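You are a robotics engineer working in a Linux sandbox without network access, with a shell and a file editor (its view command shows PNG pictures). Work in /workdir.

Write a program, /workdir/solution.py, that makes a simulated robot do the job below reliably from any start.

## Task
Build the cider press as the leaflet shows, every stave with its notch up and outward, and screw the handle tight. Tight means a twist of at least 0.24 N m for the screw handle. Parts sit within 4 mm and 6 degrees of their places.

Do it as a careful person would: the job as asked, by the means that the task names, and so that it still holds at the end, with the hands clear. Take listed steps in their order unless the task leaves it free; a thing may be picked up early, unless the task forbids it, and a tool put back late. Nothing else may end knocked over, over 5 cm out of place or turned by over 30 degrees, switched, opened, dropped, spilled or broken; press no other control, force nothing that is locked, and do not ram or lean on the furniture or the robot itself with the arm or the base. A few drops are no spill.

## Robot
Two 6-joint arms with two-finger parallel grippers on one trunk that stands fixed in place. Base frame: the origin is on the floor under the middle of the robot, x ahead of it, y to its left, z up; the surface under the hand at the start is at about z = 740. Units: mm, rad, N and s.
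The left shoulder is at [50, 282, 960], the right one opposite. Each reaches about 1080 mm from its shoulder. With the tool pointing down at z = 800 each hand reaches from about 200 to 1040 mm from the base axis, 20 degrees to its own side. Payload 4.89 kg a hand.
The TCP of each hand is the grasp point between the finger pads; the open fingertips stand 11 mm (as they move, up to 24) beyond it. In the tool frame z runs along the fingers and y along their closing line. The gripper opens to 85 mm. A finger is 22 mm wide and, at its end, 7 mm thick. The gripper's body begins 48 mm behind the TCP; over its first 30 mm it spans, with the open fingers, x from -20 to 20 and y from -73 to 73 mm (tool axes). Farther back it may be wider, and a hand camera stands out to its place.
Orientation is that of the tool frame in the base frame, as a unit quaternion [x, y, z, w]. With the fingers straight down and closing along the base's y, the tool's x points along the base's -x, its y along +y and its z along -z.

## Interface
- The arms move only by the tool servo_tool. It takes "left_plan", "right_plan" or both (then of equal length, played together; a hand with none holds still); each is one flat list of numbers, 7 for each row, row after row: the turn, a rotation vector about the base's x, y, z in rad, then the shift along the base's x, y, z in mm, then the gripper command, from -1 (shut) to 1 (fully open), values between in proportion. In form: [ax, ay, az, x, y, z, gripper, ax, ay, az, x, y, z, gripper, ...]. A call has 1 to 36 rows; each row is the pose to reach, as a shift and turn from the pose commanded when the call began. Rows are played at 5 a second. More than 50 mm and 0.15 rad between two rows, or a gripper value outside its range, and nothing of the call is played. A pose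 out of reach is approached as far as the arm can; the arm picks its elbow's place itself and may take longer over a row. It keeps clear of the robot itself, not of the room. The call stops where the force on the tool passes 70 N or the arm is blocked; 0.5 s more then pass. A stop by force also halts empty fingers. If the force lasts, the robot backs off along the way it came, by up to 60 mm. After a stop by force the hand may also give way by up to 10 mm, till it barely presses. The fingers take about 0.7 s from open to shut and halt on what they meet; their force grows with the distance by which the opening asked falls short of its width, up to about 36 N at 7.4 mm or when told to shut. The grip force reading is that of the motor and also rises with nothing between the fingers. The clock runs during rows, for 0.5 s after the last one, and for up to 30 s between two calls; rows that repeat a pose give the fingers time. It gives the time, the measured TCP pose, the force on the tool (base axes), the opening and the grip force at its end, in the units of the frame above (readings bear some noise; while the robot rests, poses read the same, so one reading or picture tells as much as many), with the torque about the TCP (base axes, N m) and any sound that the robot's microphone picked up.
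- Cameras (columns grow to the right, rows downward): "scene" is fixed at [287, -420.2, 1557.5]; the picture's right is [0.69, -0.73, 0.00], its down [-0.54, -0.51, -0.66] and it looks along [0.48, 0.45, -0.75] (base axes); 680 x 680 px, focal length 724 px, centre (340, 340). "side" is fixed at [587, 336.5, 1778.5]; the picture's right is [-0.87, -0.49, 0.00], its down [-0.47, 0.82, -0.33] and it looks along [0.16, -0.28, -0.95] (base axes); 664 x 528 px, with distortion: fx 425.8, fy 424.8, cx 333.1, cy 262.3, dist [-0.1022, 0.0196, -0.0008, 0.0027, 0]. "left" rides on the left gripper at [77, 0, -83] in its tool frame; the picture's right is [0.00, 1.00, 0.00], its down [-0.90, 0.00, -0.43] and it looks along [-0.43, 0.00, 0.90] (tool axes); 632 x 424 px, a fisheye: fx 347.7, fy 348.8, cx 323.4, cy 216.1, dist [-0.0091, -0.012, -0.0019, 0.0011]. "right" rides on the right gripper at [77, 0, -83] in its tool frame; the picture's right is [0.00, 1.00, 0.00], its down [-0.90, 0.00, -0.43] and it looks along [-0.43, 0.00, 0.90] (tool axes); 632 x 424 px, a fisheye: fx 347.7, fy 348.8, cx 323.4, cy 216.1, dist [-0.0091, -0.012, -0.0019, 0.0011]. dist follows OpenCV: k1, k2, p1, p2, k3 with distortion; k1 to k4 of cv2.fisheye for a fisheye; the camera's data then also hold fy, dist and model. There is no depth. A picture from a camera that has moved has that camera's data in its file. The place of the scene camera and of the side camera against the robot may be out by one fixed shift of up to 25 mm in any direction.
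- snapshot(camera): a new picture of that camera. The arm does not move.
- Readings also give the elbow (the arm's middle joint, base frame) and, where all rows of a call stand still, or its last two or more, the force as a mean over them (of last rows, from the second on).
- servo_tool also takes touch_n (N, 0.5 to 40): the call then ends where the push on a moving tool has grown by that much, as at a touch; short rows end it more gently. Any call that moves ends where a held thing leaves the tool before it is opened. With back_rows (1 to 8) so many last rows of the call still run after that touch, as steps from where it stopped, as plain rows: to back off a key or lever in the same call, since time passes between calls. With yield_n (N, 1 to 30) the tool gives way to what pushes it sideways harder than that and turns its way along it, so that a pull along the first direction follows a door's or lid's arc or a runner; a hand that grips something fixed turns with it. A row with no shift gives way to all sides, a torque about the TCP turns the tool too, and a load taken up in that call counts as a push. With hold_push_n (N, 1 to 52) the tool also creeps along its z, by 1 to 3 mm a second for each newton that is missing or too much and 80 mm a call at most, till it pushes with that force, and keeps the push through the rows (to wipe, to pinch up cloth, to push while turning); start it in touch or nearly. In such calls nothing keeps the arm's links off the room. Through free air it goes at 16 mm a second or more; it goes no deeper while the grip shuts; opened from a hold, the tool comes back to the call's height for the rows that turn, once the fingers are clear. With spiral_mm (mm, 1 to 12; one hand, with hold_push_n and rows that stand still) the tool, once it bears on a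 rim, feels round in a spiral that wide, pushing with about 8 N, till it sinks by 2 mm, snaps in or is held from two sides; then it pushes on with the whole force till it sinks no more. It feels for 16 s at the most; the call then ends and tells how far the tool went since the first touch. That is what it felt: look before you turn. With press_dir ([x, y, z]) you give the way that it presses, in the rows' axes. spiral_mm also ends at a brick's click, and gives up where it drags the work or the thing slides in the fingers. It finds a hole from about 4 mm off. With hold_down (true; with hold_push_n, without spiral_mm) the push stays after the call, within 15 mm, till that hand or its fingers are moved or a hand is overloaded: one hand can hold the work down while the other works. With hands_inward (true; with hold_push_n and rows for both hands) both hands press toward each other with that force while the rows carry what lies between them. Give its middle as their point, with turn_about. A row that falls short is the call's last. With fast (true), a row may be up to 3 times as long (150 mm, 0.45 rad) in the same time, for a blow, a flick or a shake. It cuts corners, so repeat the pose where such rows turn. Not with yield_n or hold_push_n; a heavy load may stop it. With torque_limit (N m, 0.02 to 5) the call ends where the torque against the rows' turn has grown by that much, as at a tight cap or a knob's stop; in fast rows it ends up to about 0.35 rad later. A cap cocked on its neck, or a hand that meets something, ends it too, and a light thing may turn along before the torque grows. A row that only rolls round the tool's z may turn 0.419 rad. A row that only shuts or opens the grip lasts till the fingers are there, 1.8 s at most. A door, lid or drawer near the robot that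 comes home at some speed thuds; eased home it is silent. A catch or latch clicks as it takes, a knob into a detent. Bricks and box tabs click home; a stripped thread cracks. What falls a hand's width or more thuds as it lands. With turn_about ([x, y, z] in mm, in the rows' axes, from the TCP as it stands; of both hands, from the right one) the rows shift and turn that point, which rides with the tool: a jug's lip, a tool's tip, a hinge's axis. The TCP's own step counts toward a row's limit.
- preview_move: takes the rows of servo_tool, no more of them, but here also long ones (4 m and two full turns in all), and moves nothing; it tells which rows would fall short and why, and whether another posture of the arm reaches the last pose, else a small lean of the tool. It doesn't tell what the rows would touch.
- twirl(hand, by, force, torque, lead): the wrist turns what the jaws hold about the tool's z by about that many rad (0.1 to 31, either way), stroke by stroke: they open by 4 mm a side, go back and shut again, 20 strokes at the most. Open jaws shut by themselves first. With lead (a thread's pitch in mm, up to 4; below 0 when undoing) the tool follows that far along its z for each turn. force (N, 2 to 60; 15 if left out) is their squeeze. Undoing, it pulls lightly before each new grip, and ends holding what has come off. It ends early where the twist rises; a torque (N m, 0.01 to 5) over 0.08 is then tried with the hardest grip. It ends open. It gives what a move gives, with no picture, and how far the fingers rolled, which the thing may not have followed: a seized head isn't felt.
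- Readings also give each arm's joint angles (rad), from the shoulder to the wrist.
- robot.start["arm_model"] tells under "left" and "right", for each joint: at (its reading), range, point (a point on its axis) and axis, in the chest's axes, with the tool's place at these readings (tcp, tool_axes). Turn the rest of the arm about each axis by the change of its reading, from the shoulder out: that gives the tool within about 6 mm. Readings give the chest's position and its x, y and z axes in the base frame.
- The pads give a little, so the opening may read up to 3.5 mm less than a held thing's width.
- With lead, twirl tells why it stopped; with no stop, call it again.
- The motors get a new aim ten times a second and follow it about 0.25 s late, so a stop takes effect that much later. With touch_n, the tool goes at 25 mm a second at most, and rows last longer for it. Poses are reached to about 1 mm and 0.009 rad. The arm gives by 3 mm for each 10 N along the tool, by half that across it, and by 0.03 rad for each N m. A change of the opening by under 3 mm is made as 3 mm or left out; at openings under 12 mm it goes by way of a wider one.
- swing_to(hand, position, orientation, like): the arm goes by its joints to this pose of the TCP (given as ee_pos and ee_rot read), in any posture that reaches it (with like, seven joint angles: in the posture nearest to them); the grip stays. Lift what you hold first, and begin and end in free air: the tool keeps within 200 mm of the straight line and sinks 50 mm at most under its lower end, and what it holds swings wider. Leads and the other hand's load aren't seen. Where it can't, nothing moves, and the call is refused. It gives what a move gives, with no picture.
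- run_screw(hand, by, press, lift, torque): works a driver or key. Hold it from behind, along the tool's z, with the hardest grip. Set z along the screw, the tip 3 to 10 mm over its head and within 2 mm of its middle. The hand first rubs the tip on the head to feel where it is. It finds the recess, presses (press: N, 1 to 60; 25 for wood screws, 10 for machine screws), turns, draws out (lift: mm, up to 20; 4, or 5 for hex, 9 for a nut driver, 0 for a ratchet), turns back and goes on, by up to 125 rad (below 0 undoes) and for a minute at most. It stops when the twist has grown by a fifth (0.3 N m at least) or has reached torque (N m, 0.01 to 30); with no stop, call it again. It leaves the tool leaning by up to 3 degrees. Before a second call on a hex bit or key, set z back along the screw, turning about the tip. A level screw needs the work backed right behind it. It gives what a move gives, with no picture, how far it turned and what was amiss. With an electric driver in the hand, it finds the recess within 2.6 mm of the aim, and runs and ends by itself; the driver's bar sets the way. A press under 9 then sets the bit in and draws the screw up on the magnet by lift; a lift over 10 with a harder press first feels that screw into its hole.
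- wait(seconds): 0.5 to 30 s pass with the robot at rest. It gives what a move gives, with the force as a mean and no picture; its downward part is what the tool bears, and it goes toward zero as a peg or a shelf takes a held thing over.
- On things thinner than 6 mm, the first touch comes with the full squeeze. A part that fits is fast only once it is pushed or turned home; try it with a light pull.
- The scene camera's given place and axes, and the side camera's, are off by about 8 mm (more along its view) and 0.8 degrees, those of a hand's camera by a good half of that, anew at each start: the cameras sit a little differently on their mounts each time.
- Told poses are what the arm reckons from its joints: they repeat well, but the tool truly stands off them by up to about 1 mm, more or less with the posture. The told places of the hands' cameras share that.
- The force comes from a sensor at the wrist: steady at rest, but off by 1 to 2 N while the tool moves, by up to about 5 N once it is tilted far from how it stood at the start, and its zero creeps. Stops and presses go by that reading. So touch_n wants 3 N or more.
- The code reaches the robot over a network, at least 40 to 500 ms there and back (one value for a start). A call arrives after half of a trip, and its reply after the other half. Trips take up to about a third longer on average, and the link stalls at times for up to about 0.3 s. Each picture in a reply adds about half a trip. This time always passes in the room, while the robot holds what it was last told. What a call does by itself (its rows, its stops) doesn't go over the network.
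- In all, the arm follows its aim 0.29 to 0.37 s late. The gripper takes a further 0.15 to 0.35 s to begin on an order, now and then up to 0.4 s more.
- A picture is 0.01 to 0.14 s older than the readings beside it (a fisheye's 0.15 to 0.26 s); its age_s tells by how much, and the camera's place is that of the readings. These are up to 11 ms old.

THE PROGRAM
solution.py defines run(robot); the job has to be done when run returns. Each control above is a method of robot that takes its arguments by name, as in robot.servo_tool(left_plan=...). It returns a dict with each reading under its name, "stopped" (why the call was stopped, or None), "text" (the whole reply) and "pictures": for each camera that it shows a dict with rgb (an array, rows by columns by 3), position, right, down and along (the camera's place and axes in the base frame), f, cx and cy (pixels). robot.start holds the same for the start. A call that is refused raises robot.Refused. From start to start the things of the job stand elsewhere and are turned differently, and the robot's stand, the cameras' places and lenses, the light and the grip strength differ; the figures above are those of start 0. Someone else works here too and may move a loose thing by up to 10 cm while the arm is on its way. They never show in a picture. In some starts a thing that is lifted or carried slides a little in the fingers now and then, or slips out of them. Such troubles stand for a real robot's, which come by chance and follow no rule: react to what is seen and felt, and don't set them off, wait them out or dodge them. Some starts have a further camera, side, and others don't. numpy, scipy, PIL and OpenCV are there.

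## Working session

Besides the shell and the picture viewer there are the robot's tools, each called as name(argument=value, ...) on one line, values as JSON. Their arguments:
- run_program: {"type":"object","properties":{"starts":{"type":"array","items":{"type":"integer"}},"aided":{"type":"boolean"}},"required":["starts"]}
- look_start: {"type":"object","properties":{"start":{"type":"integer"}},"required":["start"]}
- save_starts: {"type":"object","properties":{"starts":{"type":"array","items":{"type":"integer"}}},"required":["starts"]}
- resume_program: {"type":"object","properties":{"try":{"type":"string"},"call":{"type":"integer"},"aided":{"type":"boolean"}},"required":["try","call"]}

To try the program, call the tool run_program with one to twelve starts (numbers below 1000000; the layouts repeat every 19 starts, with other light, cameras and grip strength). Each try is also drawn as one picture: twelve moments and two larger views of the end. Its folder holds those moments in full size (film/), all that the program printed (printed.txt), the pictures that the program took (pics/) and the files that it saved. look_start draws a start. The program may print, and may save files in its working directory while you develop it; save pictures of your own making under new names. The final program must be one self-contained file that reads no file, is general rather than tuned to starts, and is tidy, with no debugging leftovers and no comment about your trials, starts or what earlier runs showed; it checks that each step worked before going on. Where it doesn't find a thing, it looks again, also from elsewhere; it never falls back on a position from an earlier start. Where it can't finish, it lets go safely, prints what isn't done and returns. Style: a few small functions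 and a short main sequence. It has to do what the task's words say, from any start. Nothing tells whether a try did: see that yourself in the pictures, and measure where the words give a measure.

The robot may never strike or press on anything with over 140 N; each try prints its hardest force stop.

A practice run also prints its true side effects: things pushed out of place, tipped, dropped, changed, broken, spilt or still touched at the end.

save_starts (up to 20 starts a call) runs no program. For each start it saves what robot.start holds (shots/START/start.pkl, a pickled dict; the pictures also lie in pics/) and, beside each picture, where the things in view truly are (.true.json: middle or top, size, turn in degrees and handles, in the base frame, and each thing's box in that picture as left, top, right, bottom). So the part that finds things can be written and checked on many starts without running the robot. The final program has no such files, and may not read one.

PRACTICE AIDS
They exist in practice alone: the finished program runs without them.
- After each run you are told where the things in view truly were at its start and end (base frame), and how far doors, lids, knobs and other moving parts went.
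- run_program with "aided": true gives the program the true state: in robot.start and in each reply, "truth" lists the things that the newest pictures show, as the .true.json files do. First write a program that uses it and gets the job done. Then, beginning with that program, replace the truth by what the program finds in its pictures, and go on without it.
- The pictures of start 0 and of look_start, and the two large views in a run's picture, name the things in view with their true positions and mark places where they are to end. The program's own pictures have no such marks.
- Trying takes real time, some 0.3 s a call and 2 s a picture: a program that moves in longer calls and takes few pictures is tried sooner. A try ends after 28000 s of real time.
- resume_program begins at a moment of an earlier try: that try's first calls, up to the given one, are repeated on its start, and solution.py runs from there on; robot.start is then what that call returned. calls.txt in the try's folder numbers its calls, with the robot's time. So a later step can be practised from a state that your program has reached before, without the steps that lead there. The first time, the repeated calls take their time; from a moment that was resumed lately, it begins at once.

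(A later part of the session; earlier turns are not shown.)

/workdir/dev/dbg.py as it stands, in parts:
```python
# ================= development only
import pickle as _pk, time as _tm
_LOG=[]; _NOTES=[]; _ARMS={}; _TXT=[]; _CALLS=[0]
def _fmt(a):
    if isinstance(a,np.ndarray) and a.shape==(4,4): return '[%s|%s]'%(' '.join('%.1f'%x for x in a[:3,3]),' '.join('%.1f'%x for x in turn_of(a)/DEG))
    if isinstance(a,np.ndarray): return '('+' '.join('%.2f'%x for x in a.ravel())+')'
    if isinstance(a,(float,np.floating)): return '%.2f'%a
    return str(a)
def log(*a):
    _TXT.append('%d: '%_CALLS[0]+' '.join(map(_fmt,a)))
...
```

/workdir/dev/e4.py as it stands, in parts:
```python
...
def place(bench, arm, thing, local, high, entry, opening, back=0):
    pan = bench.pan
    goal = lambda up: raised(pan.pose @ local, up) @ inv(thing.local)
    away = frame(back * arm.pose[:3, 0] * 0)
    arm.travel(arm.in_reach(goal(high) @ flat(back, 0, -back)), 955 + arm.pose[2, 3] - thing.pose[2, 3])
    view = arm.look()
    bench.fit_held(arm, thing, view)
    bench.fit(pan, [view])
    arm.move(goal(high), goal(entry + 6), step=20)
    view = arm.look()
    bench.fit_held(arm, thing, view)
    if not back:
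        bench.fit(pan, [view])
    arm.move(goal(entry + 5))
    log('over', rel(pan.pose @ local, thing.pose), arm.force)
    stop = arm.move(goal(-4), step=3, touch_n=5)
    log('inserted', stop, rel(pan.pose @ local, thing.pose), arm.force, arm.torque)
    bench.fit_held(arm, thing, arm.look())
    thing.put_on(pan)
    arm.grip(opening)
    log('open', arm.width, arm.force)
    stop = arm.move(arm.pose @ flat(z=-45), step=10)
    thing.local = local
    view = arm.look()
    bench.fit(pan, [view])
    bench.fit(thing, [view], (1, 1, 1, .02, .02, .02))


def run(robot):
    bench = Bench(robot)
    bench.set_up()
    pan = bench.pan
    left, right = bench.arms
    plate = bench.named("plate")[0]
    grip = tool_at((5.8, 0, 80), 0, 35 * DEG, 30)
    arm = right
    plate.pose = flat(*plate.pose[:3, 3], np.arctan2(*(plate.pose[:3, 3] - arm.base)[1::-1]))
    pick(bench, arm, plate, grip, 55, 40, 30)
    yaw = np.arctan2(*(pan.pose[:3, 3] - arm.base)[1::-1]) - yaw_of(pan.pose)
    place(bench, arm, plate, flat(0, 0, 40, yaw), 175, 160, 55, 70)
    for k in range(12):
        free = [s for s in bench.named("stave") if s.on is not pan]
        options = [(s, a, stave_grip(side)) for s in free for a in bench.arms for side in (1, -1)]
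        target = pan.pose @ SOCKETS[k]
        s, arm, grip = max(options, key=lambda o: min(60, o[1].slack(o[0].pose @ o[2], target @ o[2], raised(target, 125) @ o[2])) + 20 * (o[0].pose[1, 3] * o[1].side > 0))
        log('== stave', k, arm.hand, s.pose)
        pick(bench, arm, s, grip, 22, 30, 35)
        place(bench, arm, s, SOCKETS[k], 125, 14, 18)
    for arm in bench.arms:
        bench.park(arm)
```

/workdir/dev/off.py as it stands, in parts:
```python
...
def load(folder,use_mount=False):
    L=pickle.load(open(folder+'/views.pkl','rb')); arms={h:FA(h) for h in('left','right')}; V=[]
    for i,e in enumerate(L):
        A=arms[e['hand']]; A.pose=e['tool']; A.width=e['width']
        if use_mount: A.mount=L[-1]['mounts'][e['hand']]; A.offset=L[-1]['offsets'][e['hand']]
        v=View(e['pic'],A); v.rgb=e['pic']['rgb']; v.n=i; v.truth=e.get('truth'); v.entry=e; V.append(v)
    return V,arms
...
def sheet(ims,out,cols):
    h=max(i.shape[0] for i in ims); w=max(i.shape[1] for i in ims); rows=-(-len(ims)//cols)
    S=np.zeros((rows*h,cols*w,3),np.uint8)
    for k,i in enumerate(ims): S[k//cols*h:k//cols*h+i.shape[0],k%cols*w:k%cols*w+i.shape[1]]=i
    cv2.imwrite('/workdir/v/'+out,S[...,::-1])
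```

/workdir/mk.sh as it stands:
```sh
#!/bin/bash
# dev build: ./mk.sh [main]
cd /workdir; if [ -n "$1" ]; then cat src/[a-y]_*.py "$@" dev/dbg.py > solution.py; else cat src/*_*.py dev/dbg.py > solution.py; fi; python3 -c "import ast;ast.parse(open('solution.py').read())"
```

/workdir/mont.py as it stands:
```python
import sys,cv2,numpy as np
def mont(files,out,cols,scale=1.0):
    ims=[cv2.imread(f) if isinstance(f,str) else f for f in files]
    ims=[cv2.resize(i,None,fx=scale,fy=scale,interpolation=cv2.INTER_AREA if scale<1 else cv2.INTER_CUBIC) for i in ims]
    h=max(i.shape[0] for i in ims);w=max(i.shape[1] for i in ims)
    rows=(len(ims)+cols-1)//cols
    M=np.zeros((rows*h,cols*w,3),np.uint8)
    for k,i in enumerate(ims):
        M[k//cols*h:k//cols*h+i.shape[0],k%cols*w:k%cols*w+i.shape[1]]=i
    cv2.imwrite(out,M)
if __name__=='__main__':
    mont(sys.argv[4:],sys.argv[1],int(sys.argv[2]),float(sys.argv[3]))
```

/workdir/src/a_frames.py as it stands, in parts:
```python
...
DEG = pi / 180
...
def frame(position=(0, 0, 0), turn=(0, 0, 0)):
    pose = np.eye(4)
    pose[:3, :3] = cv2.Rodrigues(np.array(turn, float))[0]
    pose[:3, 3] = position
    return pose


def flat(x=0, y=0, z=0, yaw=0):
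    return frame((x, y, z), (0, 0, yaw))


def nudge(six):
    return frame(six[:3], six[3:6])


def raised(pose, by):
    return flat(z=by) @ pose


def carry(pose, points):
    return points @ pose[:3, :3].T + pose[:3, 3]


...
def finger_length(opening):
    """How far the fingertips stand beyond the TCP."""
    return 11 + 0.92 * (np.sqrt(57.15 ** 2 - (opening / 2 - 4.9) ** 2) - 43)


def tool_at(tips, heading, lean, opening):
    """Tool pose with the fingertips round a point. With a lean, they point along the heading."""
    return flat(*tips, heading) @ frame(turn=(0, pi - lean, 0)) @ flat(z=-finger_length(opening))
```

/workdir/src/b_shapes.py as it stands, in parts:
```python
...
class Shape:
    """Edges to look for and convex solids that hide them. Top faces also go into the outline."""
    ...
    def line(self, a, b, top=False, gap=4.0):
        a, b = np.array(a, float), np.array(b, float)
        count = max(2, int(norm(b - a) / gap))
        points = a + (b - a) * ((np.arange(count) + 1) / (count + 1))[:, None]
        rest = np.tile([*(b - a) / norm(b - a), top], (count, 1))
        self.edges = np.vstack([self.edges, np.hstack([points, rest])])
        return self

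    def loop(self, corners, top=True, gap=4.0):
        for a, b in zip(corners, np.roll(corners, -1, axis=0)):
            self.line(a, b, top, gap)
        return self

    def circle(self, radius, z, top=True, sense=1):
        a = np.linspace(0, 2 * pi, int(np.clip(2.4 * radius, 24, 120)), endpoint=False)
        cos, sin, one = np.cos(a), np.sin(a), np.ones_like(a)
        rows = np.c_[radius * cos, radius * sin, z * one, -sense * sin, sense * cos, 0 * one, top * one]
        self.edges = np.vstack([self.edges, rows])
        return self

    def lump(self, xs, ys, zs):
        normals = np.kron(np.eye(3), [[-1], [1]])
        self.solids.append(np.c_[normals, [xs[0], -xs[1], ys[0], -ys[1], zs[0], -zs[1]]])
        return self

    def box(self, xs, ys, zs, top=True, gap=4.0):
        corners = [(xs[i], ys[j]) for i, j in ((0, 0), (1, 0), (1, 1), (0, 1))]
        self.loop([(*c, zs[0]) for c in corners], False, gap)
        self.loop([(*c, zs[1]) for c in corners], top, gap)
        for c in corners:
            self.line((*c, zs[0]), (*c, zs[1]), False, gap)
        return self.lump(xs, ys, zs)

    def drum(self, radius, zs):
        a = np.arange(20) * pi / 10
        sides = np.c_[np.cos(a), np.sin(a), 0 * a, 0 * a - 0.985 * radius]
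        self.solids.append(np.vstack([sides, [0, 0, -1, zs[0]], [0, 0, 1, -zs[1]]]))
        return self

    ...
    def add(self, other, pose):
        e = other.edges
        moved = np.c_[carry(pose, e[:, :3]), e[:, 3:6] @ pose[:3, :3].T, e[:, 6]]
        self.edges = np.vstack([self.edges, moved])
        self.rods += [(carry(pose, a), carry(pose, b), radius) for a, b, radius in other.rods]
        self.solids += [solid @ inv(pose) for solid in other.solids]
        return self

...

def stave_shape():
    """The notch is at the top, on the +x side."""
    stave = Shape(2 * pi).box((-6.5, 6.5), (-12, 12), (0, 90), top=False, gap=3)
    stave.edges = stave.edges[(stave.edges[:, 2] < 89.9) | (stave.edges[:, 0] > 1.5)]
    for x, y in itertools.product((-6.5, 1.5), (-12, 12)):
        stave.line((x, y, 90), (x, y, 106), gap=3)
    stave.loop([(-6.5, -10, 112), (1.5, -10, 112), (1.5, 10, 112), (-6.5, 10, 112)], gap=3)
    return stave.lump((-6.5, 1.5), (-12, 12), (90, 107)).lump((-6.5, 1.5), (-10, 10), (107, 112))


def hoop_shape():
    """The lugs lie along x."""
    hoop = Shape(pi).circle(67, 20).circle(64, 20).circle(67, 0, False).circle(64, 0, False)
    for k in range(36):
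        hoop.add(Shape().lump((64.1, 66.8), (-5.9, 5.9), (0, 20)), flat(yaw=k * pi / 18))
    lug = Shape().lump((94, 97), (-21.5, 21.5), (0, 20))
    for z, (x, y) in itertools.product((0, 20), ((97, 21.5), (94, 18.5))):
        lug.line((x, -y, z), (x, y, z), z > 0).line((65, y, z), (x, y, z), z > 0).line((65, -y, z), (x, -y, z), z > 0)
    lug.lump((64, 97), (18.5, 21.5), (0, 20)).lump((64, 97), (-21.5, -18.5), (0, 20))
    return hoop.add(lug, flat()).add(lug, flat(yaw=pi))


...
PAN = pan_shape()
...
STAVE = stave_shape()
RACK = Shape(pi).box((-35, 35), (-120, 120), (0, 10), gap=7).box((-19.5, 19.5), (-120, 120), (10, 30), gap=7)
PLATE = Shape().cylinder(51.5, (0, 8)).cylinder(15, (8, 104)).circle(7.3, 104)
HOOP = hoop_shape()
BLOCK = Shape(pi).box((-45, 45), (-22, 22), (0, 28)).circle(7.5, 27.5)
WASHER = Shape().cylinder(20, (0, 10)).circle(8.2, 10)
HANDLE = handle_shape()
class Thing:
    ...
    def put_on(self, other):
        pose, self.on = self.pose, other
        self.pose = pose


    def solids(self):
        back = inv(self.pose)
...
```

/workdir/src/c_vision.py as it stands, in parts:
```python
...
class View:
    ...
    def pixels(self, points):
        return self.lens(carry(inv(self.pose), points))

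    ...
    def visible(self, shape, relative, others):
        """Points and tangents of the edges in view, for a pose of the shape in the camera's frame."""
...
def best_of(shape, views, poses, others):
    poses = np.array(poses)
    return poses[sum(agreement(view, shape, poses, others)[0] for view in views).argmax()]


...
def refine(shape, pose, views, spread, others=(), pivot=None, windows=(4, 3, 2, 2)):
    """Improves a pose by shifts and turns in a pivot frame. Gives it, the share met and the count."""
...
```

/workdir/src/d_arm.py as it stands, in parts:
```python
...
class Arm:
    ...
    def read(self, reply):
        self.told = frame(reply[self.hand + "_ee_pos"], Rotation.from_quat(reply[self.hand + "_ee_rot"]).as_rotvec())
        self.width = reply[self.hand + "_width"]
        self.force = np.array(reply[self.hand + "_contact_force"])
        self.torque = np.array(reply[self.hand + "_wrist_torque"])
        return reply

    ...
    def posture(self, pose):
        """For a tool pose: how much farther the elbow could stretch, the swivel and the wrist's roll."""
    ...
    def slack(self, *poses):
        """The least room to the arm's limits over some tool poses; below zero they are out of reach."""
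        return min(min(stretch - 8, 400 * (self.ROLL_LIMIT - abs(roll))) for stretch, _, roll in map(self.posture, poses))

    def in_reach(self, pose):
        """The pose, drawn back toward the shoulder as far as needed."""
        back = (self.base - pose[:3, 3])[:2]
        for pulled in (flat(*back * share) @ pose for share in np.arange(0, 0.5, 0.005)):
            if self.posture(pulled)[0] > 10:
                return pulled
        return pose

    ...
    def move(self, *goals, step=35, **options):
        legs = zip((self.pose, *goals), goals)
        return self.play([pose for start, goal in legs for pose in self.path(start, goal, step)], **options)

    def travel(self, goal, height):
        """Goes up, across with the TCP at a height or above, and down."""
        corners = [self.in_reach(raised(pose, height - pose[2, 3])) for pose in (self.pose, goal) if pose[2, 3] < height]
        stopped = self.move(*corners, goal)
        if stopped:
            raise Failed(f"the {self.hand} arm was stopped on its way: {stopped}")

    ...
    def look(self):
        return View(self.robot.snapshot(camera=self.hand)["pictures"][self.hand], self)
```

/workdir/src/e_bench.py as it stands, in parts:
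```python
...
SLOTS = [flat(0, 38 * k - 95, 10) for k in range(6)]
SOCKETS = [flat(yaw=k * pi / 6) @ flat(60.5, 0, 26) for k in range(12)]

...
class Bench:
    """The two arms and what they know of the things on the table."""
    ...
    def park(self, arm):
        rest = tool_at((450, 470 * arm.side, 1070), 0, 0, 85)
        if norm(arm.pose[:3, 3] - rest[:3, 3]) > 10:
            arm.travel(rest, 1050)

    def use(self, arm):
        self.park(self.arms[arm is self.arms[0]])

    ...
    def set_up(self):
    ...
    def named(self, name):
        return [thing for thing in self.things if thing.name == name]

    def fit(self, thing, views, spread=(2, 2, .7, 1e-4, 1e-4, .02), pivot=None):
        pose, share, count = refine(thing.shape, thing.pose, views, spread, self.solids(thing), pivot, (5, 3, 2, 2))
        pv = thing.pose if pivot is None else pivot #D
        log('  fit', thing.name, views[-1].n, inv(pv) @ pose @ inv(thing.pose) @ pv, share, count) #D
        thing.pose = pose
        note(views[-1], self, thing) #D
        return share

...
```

View /workdir/v/a.png

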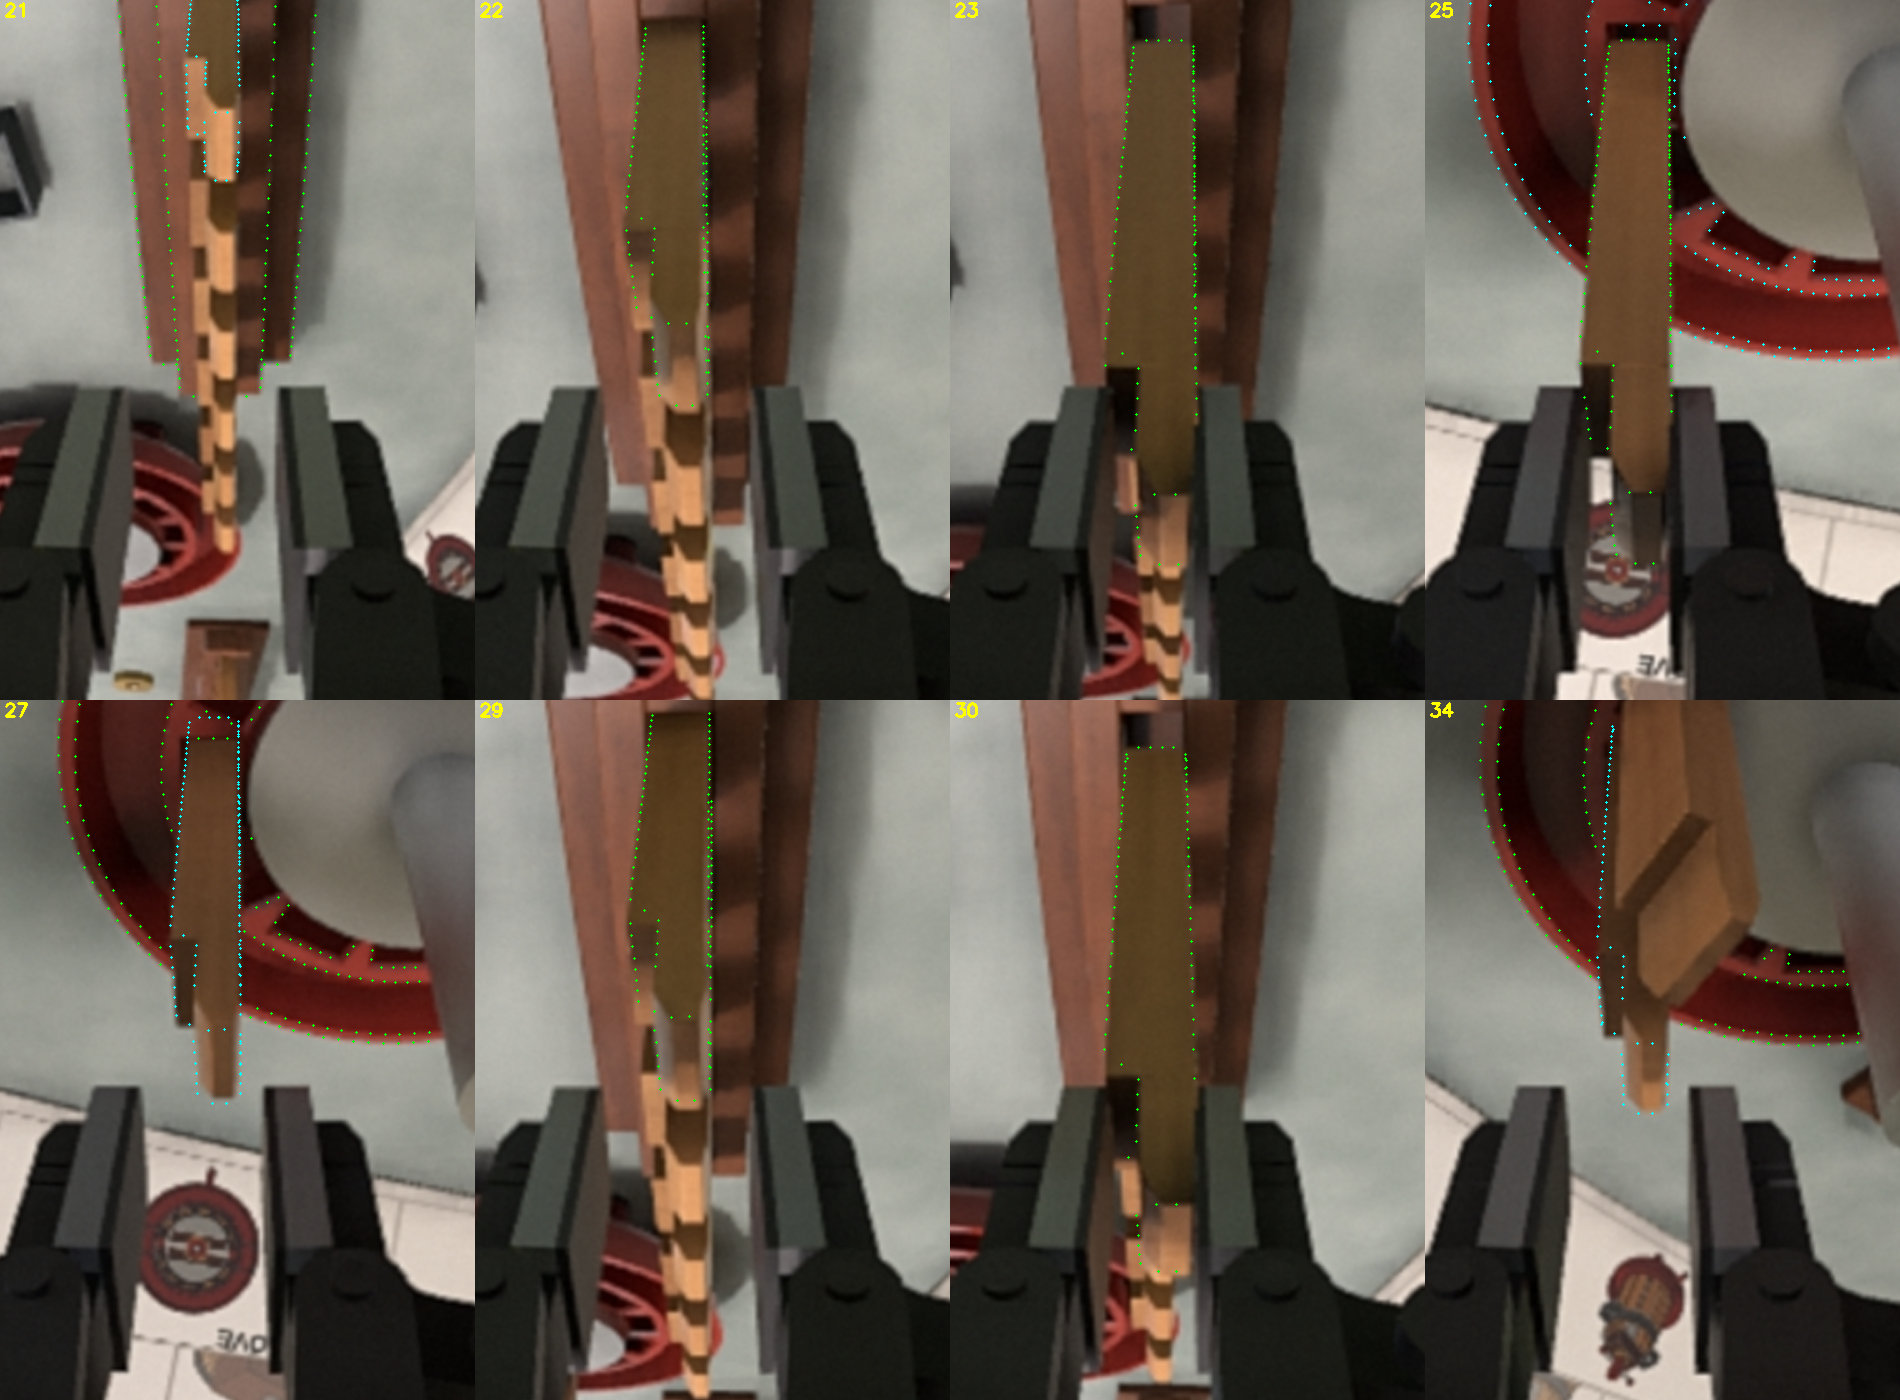

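```bash
cd /workdir && python3 dev/show.py 006* 3 1 63 64 65 66 67 69 17 18 19; grep -A22 "^## 46 " runs/006_start1/raw.txt | tail -8| cut -c1-600; grep -A24 "^## 17[0-2] " runs/006_start1/raw.txt | grep -v left_ | cut -c1-300
```

```text
right_finger_force: 32.6
right_joint angles: [0.726, 0.468, 0.0, 1.798, 2.866, 1.443, -0.187]
right_elbow: [199.0, -288.1, 1339.1]
right joints allow a turn about the tool's z of: [3.142, -2.793]
chest position: [0.2, 0.2, 959.9]
chest axes: [[1.0, 0.0, -0.0002], [0.0, 1.0, -0.0001], [0.0002, 0.0001, 1.0]]
stopped in row 35 (right hand): the force on the tool changed by as much as was asked; the commanded pose now lies on the row's line, as far along as the tool got
## 48 servo_tool {}
## 170 servo_tool {}
time_s: 347.4
right_ee_pos: [592.5, -55.9, 902.5]
right_ee_rot: [-0.692, 0.7, 0.125, 0.125]
right_contact_force: [-0.8, -0.4, -1.0]
right_wrist_torque: [0.12, -0.08, -0.07]
right_width: 12.8
right_finger_force: 32.8
right_joint angles: [0.26, 0.41, 0.0, 1.789, 2.295, 1.23, -1.283]
right_elbow: [221.9, -370.0, 1350.0]
right joints allow a turn about the tool's z of: [4.189, -1.745]
chest position: [0.1, 0.1, 959.9]
chest axes: [[1.0, 0.0, 0.0], [0.0, 1.0, 0.0], [0.0, 0.0, 1.0]]
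## 172 servo_tool {}
time_s: 353.4
right_ee_pos: [472.9, 238.9, 1010.0]
right_ee_rot: [-0.09, 0.982, 0.017, 0.168]
right_contact_force: [-0.2, -1.1, 1.4]
right_wrist_torque: [0.12, 0.09, 0.04]
right_width: 12.8
right_finger_force: 32.6
right_joint angles: [0.906, 0.592, 0.0, 1.237, 2.089, 1.789, 0.695]
right_elbow: [200.9, -228.9, 1312.9]
right joints allow a turn about the tool's z of: [2.269, -3.665]
chest position: [-0.0, 0.0, 959.9]
chest axes: [[1.0, 0.0, 0.0001], [0.0, 1.0, 0.0001], [-0.0001, -0.0001, 1.0]]
## 174 servo_tool {}
time_s: 356.5
```

View /workdir/v/a.png

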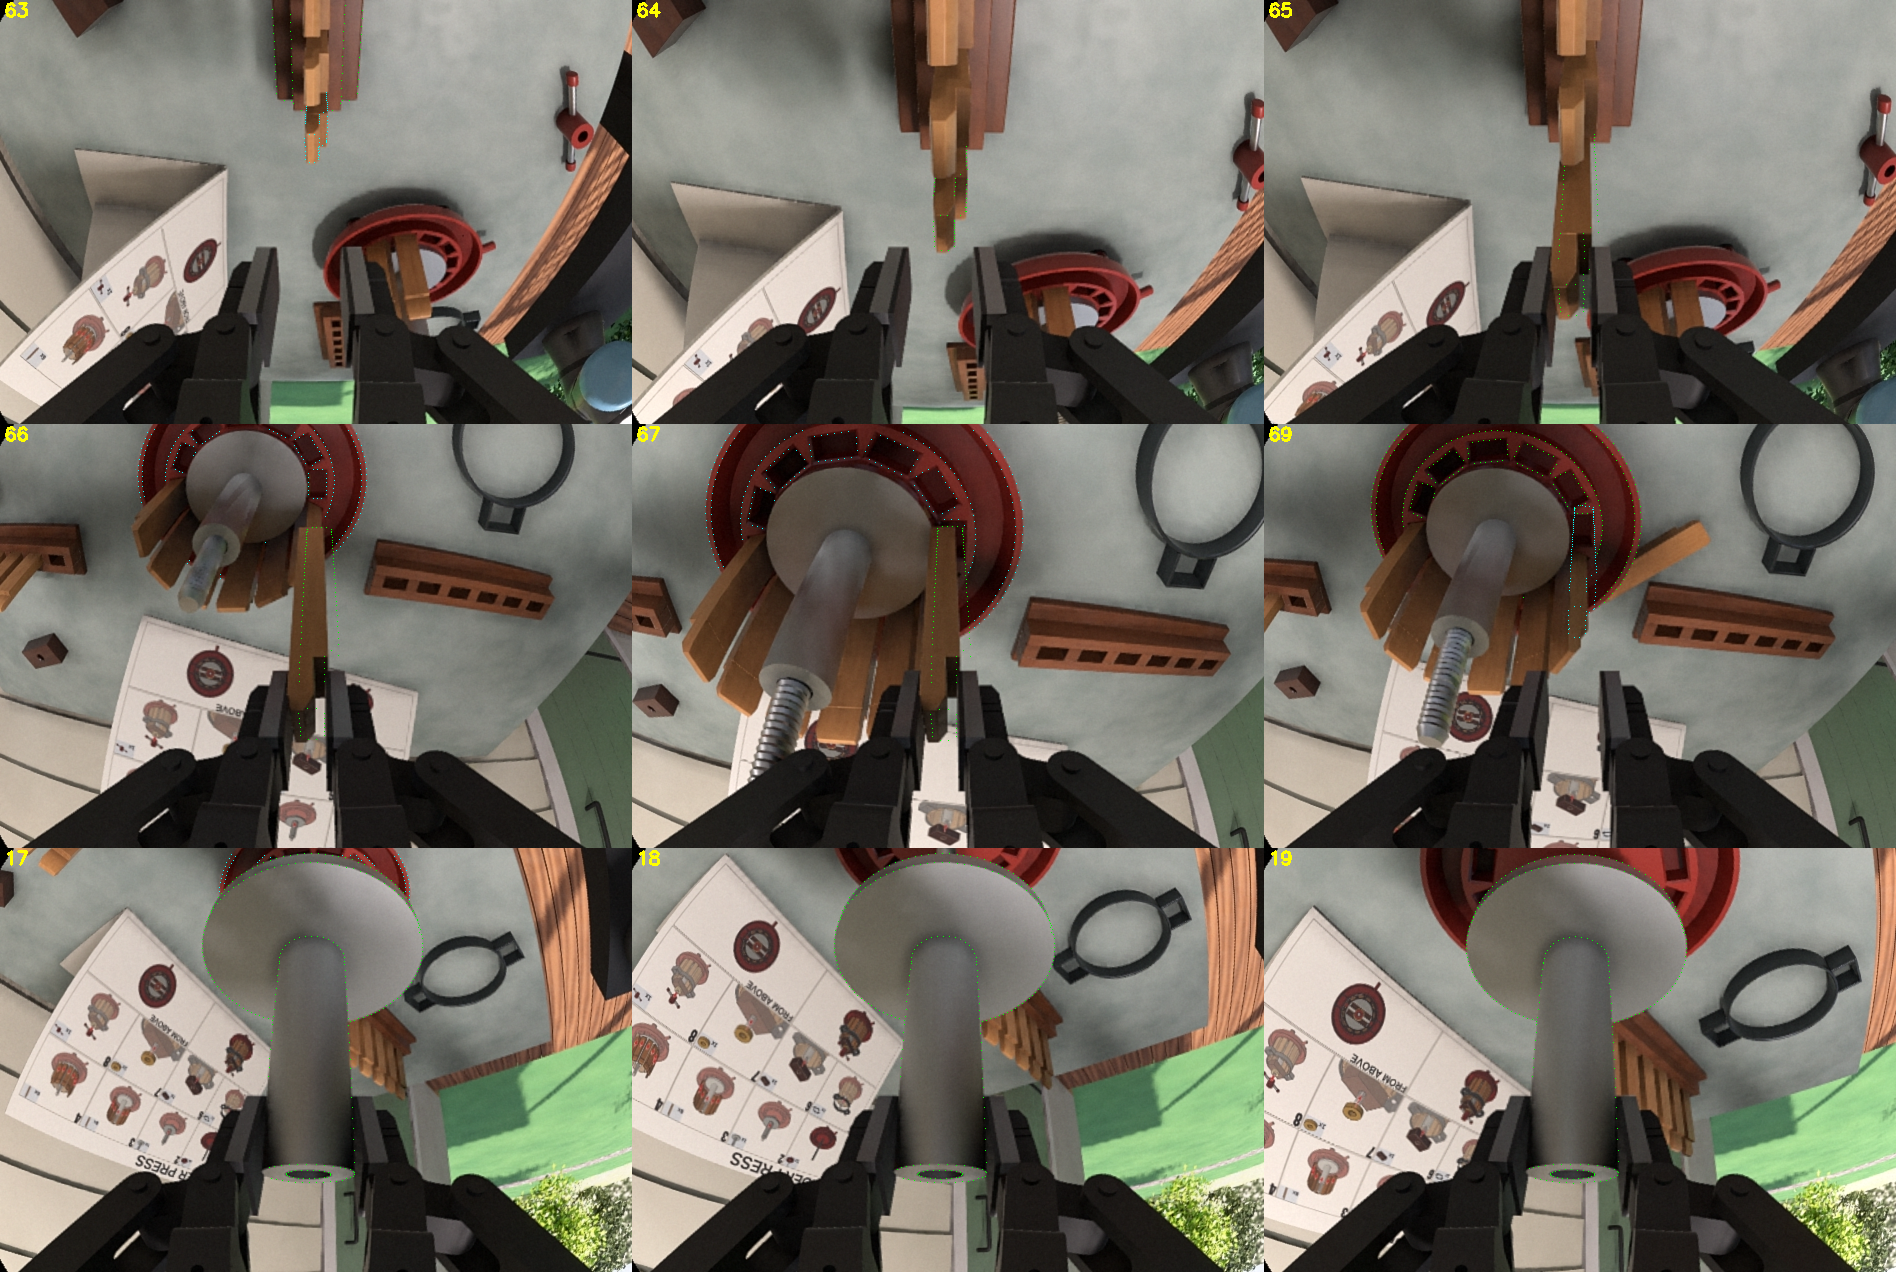

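```bash
cd /workdir && cat > dev/fs.py <<'EOF'
exec(open('/workdir/dev/off.py').read())
run='runs/006_start1'
V,arms=load(run,True); N=pickle.load(open(run+'/notes.pkl','rb'))
def mk(zl,zt,c,cy,xt,h=112,t=6.5,w=12):
    s=Shape(2*pi).box((-t,t),(-w,w),(0,zl),top=False,gap=2)
    s.edges=s.edges[(s.edges[:,2]<zl-.1)|(s.edges[:,0]>xt)]
    for (x,dx),y in itertools.product(((-t,c),(xt,-c)),(-1,1)):
        s.line((x,w*y,zl),(x,w*y,zt),gap=2).line((x,w*y,zt),(x+dx,(w-cy)*y,h),gap=1.5)
    s.line((xt,-w,zl),(xt,w,zl),gap=2)
    s.loop([(-t,-w,zt),(xt,-w,zt),(xt,w,zt),(-t,w,zt)],gap=2)
    s.loop([(c-t,cy-w,h),(xt-c,cy-w,h),(xt-c,w-cy,h),(c-t,w-cy,h)],gap=1.5)
    return s.lump((-t,xt),(-w,w),(zl,zt)).lump((c-t,xt-c),(cy-w,w-cy),(zt,h))
SH={'pan':PAN,'rack':RACK,'stave':STAVE,'hoop':HOOP,'plate':PLATE,'block':BLOCK,'handle':HANDLE,'washer':WASHER}
ns=[22,23,25,27,29,30]
items=[]
for n in ns:
    m,name,pose,rest=[x for x in N if x[0]==n and x[1]=='stave'][-1]
    items.append((V[n],pose,[s@inv(p) for nm,p in rest for s in SH[nm].solids]))
S=mk(92,106,2,2,1.5)
ims=[]
for v,pose,o in items:
    p,sh,c=refine(S,pose,[v],(1,1,1,.005,.005,.005),o,pose@flat(z=90),(3,2,1.5,1.5)); print(sh,c,(inv(pose)@p)[:3,3])
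    sc=6; im=cv2.resize(v.rgb,None,fx=sc,fy=sc,interpolation=cv2.INTER_CUBIC); im=(255*(im/255.)**.6).astype(np.uint8)
    pts,t=v.visible(S,inv(v.pose)@p,o); px=(v.pixels(carry(p,pts))+.5)*sc-.5
    for q in px: cv2.circle(im,(int(q[0]),int(q[1])),1,(0,255,0),-1)
    c=(v.pixels(carry(p,np.array([[0,0,100.]])))[0]+.5)*sc
    ims.append(cv2.getRectSubPix(im,(310,760),(c[0],c[1]+40)))
sheet(ims,'a.png',6)
EOF
python3 dev/fs.py
```

```text
0.7004405286343612 227 [ 0.25 -0.44  1.4 ]
0.7577092511013216 227 [-0.01 -0.3   0.61]
0.8341013824884793 217 [ 0.01 -0.01 -0.01]
0.6934306569343066 274 [-0.01 -0.38 -0.7 ]
0.7136563876651982 227 [ 0.22 -0.37  1.53]
0.6813186813186813 182 [ 0.22 -0.13  0.2 ]
```

View /workdir/v/a.png

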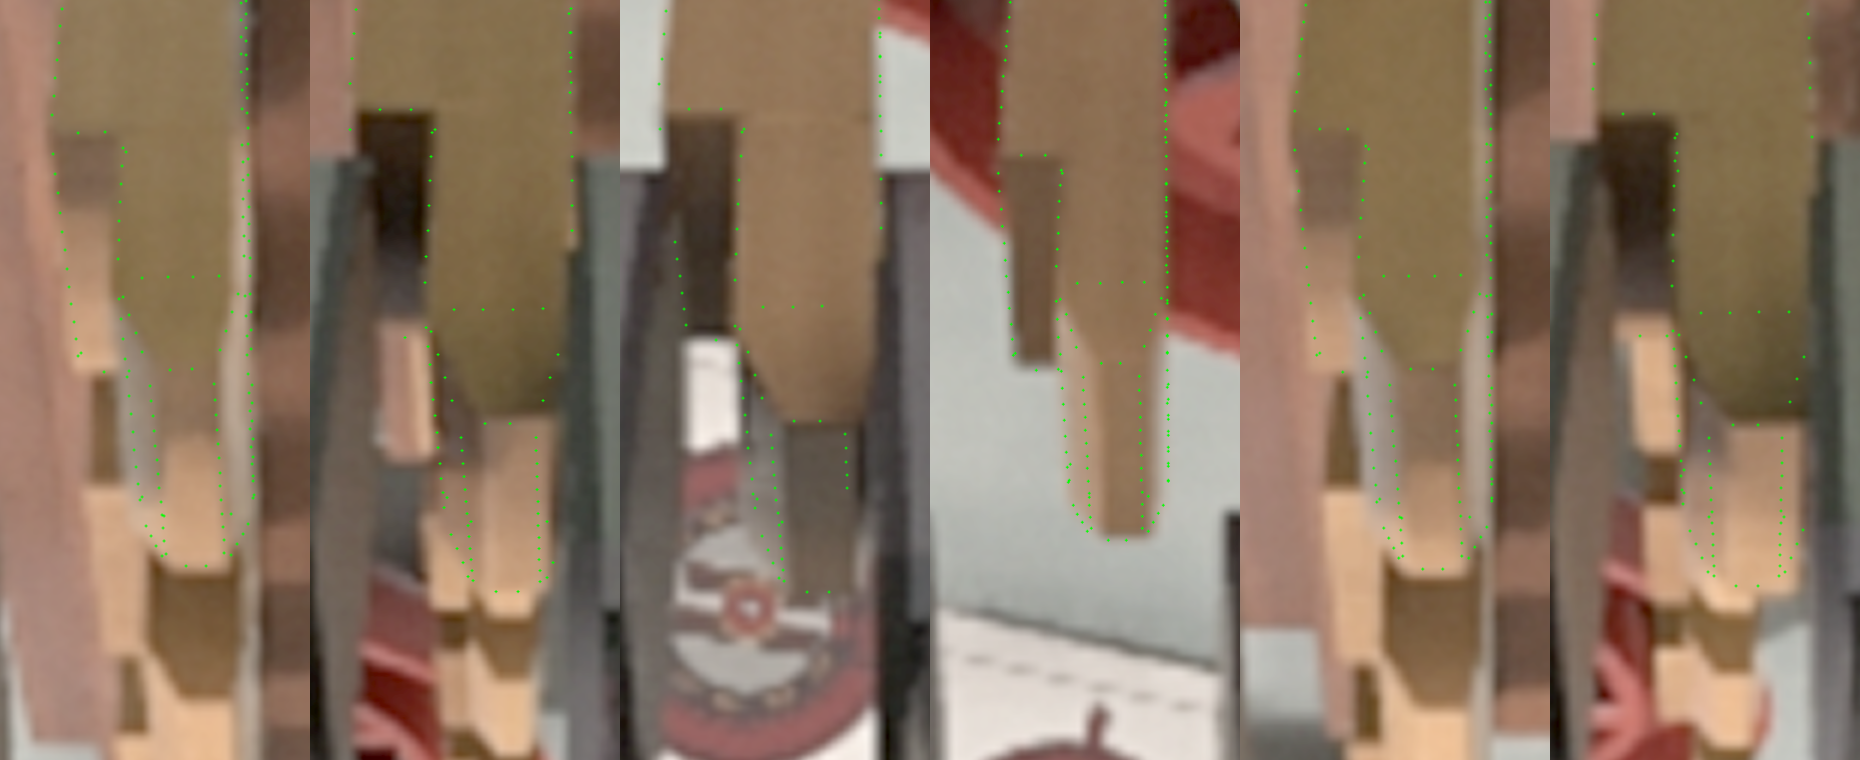

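```bash
cd /workdir && python3 - <<'EOF'
s=open('src/b_shapes.py').read()
a=s.index('def stave_shape'); b=s.index('def hoop_shape')
s=s[:a]+'''def stave_shape():
    """The notch is at the top, on the +x side; the tongue beside it is tapered."""
    stave = Shape(2 * pi).box((-6.5, 6.5), (-12, 12), (0, 92), top=False, gap=3)
    stave.edges = stave.edges[(stave.edges[:, 2] < 91.9) | (stave.edges[:, 0] > 1.5)]
    for x, y in itertools.product((-6.5, 1.5), (-12, 12)):
        stave.line((x, y, 92), (x, y, 108), gap=2)
    stave.loop([(-5.5, -10, 112), (-1, -10, 112), (-1, 10, 112), (-5.5, 10, 112)], gap=1.5)
    return stave.lump((-6.5, 1.5), (-12, 12), (92, 107.5)).lump((-5.5, -1), (-10, 10), (107, 112))


'''+s[b:]
s=s.replace('''        self.pose = pose


    def solids''','''        self.pose = pose

    def solids''')
open('src/b_shapes.py','w').write(s)
s=open('src/e_bench.py').read()
s=s.replace('flat(60.5, 0, 26)','flat(60.5, 0, 24)')
open('src/e_bench.py','w').write(s)
s=open('dev/dbg.py').read()
s=s.replace("    return str(a)\n","    return _re.sub(r'stopped in row (\\d+).*tool got',r'STOP\\1',str(a))\n").replace('import pickle as _pk,','import re as _re, pickle as _pk,')
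open('dev/dbg.py','w').write(s)
EOF
cat > dev/e5.py <<'EOF'
def stave_grip(side, lean=20):
    return tool_at((-2.5, side * (2.8 + 0.28 * (lean - 20)), 97.5), side * pi / 2, lean * DEG, 8)


def rel(a, b):
    return inv(a) @ b


def hand_points(opening):
    gap, tip = opening / 2, finger_length(opening)
    outline = [(11, gap + 7, tip), (11, gap + 13, tip - 8), (11, gap + 13, tip - 35), (20, gap + 34, tip - 44), (20, min(75, gap + 60), -60),
               (20, 0, -48), (60, 25, -62), (100, 25, -80), (100, 0, -80), (60, 0, -62)]
    return np.array([(i * x, j * y, z) for x, y, z in outline for i in (1, -1) for j in (1, -1)])


def clearance(points, solids):
    return min((points @ solid[:, :3].T + solid[:, 3]).max(axis=1).min() for solid in solids)


def choose(bench, thing, local, grips, opening, high):
    period = thing.shape.period or pi / 12
    turns = [flat(yaw=a) for a in np.arange(0, 6.2, period)]
    target = bench.pan.pose @ local
    solids = bench.solids(thing) + Shape().add(Shape().drum(101, (0, 42)), bench.pan.pose).solids
    options = []
    for arm in bench.arms:
        def ease(pose, up):
            return min(60, arm.slack(pose, raised(pose, up))) - 3 * abs(arm.posture(pose)[2])
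        for k, grip in enumerate(grips):
            a, i = max((min(ease(thing.pose @ t @ grip, 60), 3 * clearance(carry(thing.pose @ t @ grip, hand_points(opening)), solids)), i) for i, t in enumerate(turns))
            b, j = max((ease(target @ t @ grip, high), j) for j, t in enumerate(turns))
            options.append((min(a, b) - 10 * (1 + grip[2, 2]) * 10 + 0.01 * (a + b), arm, grip, turns[i], turns[j]))
    score, arm, grip, a, b = max(options, key=lambda o: o[0])
    log('==', thing.name, arm.hand, score, grip)
    thing.pose = thing.pose @ a
    return arm, grip, local @ b


def held(bench, arm, thing, view, wide=False):
    pivot = arm.pose @ flat(z=15)
    rest = inv(pivot) @ thing.pose
    if wide:
        others = bench.solids(thing)
        for steps in ([(0, y, 0, rx, 0, 0) for y in np.arange(-3, 3.1, .5) for rx in np.arange(-.06, .061, .01)],
                      [(x, 0, z, 0, ry, 0) for x in np.arange(-3, 3.1, 1) for z in np.arange(-3, 3.1, 1) for ry in np.arange(-.03, .031, .01)]):
            new = best_of(thing.shape, [view], [pivot @ nudge(s) @ inv(pivot) @ thing.pose for s in steps], others)
            log('  coarse', inv(pivot) @ new @ inv(thing.pose) @ pivot)
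            if steps[0][1]: thing.pose = new
    share = bench.fit(thing, [view], (1.5, 1, 1.5, .01, .03, .01), pivot)
    return share


def pick(bench, arm, thing, grip, opening, hover, lift):
    bench.use(arm)
    arm.opening = opening
    arm.travel(arm.in_reach(raised(thing.pose @ grip, hover + 40) @ flat(z=-40)), 990)
    view = arm.look()
    if thing.on is not None:
        bench.fit(thing.on, [view])
    bench.fit(thing, [view], (2, 2, 1, 1e-4, 1e-4, .02 if thing.on is None else .005))
    arm.move(raised(thing.pose @ grip, hover))
    bench.fit(thing, [arm.look()], (1, 1, 1, 1e-4, 1e-4, .02 if thing.on is None else .005))
    stop = arm.move(thing.pose @ grip, step=5, touch_n=6)
    log('down', stop, rel(thing.pose @ grip, arm.pose), arm.force, arm.width, thing.pose)
    f0 = arm.force
    arm.grip(0)
    log('shut', arm.width, arm.force, arm.torque)
    thing.put_on(arm)
    thing.local = inv(grip)
    stop = arm.move(raised(arm.pose, lift), step=8)
    log('lifted', stop, arm.width, arm.force - f0, arm.torque)
    held(bench, arm, thing, arm.look(), True)
    log('  in hand', grip @ thing.local)


def place(bench, arm, thing, local, high, entry, opening, back=0, release=True):
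    pan = bench.pan
    goal = lambda up: raised(pan.pose @ local, up) @ inv(thing.local)
    aside = lambda pose: frame(back * pose[:3, 0] * [1, 1, 0] / norm(pose[:2, 0])) @ pose
    arm.travel(arm.in_reach(aside(goal(high))), 955 + arm.pose[2, 3] - thing.pose[2, 3])
    view = arm.look()
    held(bench, arm, thing, view)
    bench.fit(pan, [view])
    arm.move(goal(high), goal(entry + 6), step=20)
    view = arm.look()
    held(bench, arm, thing, view)
    if not back:
        bench.fit(pan, [view])
    arm.move(goal(entry + 5))
    log('over', rel(pan.pose @ local, thing.pose), arm.force)
    f0 = arm.force
    for _ in range(3):
        stop = arm.move(goal(-4), step=4, touch_n=7)
        log('inserted', stop, rel(pan.pose @ local, thing.pose), arm.force - f0, arm.torque)
        if rel(pan.pose @ local, thing.pose)[2, 3] < 2 or not release: break
    held(bench, arm, thing, arm.look())
    log('  seen at', rel(pan.pose @ local, thing.pose))
    if not release: return
    thing.put_on(pan)
    arm.grip(opening)
    log('open', arm.width, arm.force)
    stop = arm.move(arm.pose @ flat(z=-45), step=10)
    thing.local = local
    view = arm.look()
    bench.fit(pan, [view])
    bench.fit(thing, [view], (1, 1, 1, .02, .02, .02))


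def run(robot):
    bench = Bench(robot)
    bench.set_up()
    pan = bench.pan
    plate, hoop, block, washer, handle = [bench.named(n)[0] for n in "plate hoop block washer handle".split()]
    arm, grip, local = choose(bench, plate, flat(z=40), [tool_at((5.8, 0, 80), 0, 35 * DEG, 30)], 55, 175)
    pick(bench, arm, plate, grip, 55, 40, 30)
    place(bench, arm, plate, local, 175, 160, 55, 120)
    for k in range(12):
        free = [s for s in bench.named("stave") if s.on is not pan]
        options = [(s, a, stave_grip(side)) for s in free for a in bench.arms for side in (1, -1)]
        target = pan.pose @ SOCKETS[k]
        s, arm, grip = max(options, key=lambda o: min(60, o[1].slack(o[0].pose @ o[2], target @ o[2], raised(target, 125) @ o[2])) + 20 * (o[0].pose[1, 3] * o[1].side > 0))
        log('== stave', k, arm.hand, s.pose)
        pick(bench, arm, s, grip, 22, 30, 35)
        place(bench, arm, s, SOCKETS[k], 125, 16, 18)
    arm, grip, local = choose(bench, hoop, flat(z=116), [tool_at((95.5, 0, 3), h * pi / 2, 0, 3) for h in (1, -1)], 16, 100)
    pick(bench, arm, hoop, grip, 18, 35, 40)
    place(bench, arm, hoop, local, 100, 20, 16)
    arm, grip, local = choose(bench, block, flat(z=144), [tool_at((0, 0, 10), 0, l * DEG, 44) for l in (0, 25)], 65, 70)
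    pick(bench, arm, block, grip, 65, 40, 30)
    place(bench, arm, block, local, 70, 56, 60, 60)
    arm, grip, local = choose(bench, washer, flat(z=172), [tool_at((0, 0, 2), 0, 0, 40), tool_at((4, 0, 5.8), 0, 20 * DEG, 40)], 60, 45)
    pick(bench, arm, washer, grip, 60, 25, 30)
    place(bench, arm, washer, local, 45, 28, 56, 40)
    arm, grip, local = choose(bench, handle, flat(z=182), [tool_at((0, 0, 22), h, 0, 32) for h in (0, pi / 2)], 52, 35)
    pick(bench, arm, handle, grip, 52, 28, 30)
    place(bench, arm, handle, local, 35, 18, 52, 40, False)
    for by in (3, 6.3, 6.3, 12, 12, 6):
        r = arm.read(robot.twirl(hand=arm.hand, by=by, force=20, torque=0.33, lead=3))
        log('twirl', by, rel(pan.pose, arm.pose), arm.width, arm.force, arm.torque, r['stopped'], r['text'].split('chest axes')[1].split('\n', 1)[1:])
        arm.opening = arm.width
        arm.look()
        if r['stopped']: break
    arm.grip(60)
    arm.move(raised(arm.pose, 60))
    arm.look()
    for arm in bench.arms:
        bench.park(arm)
EOF
./mk.sh dev/e5.py
```

```text
(no output)
```

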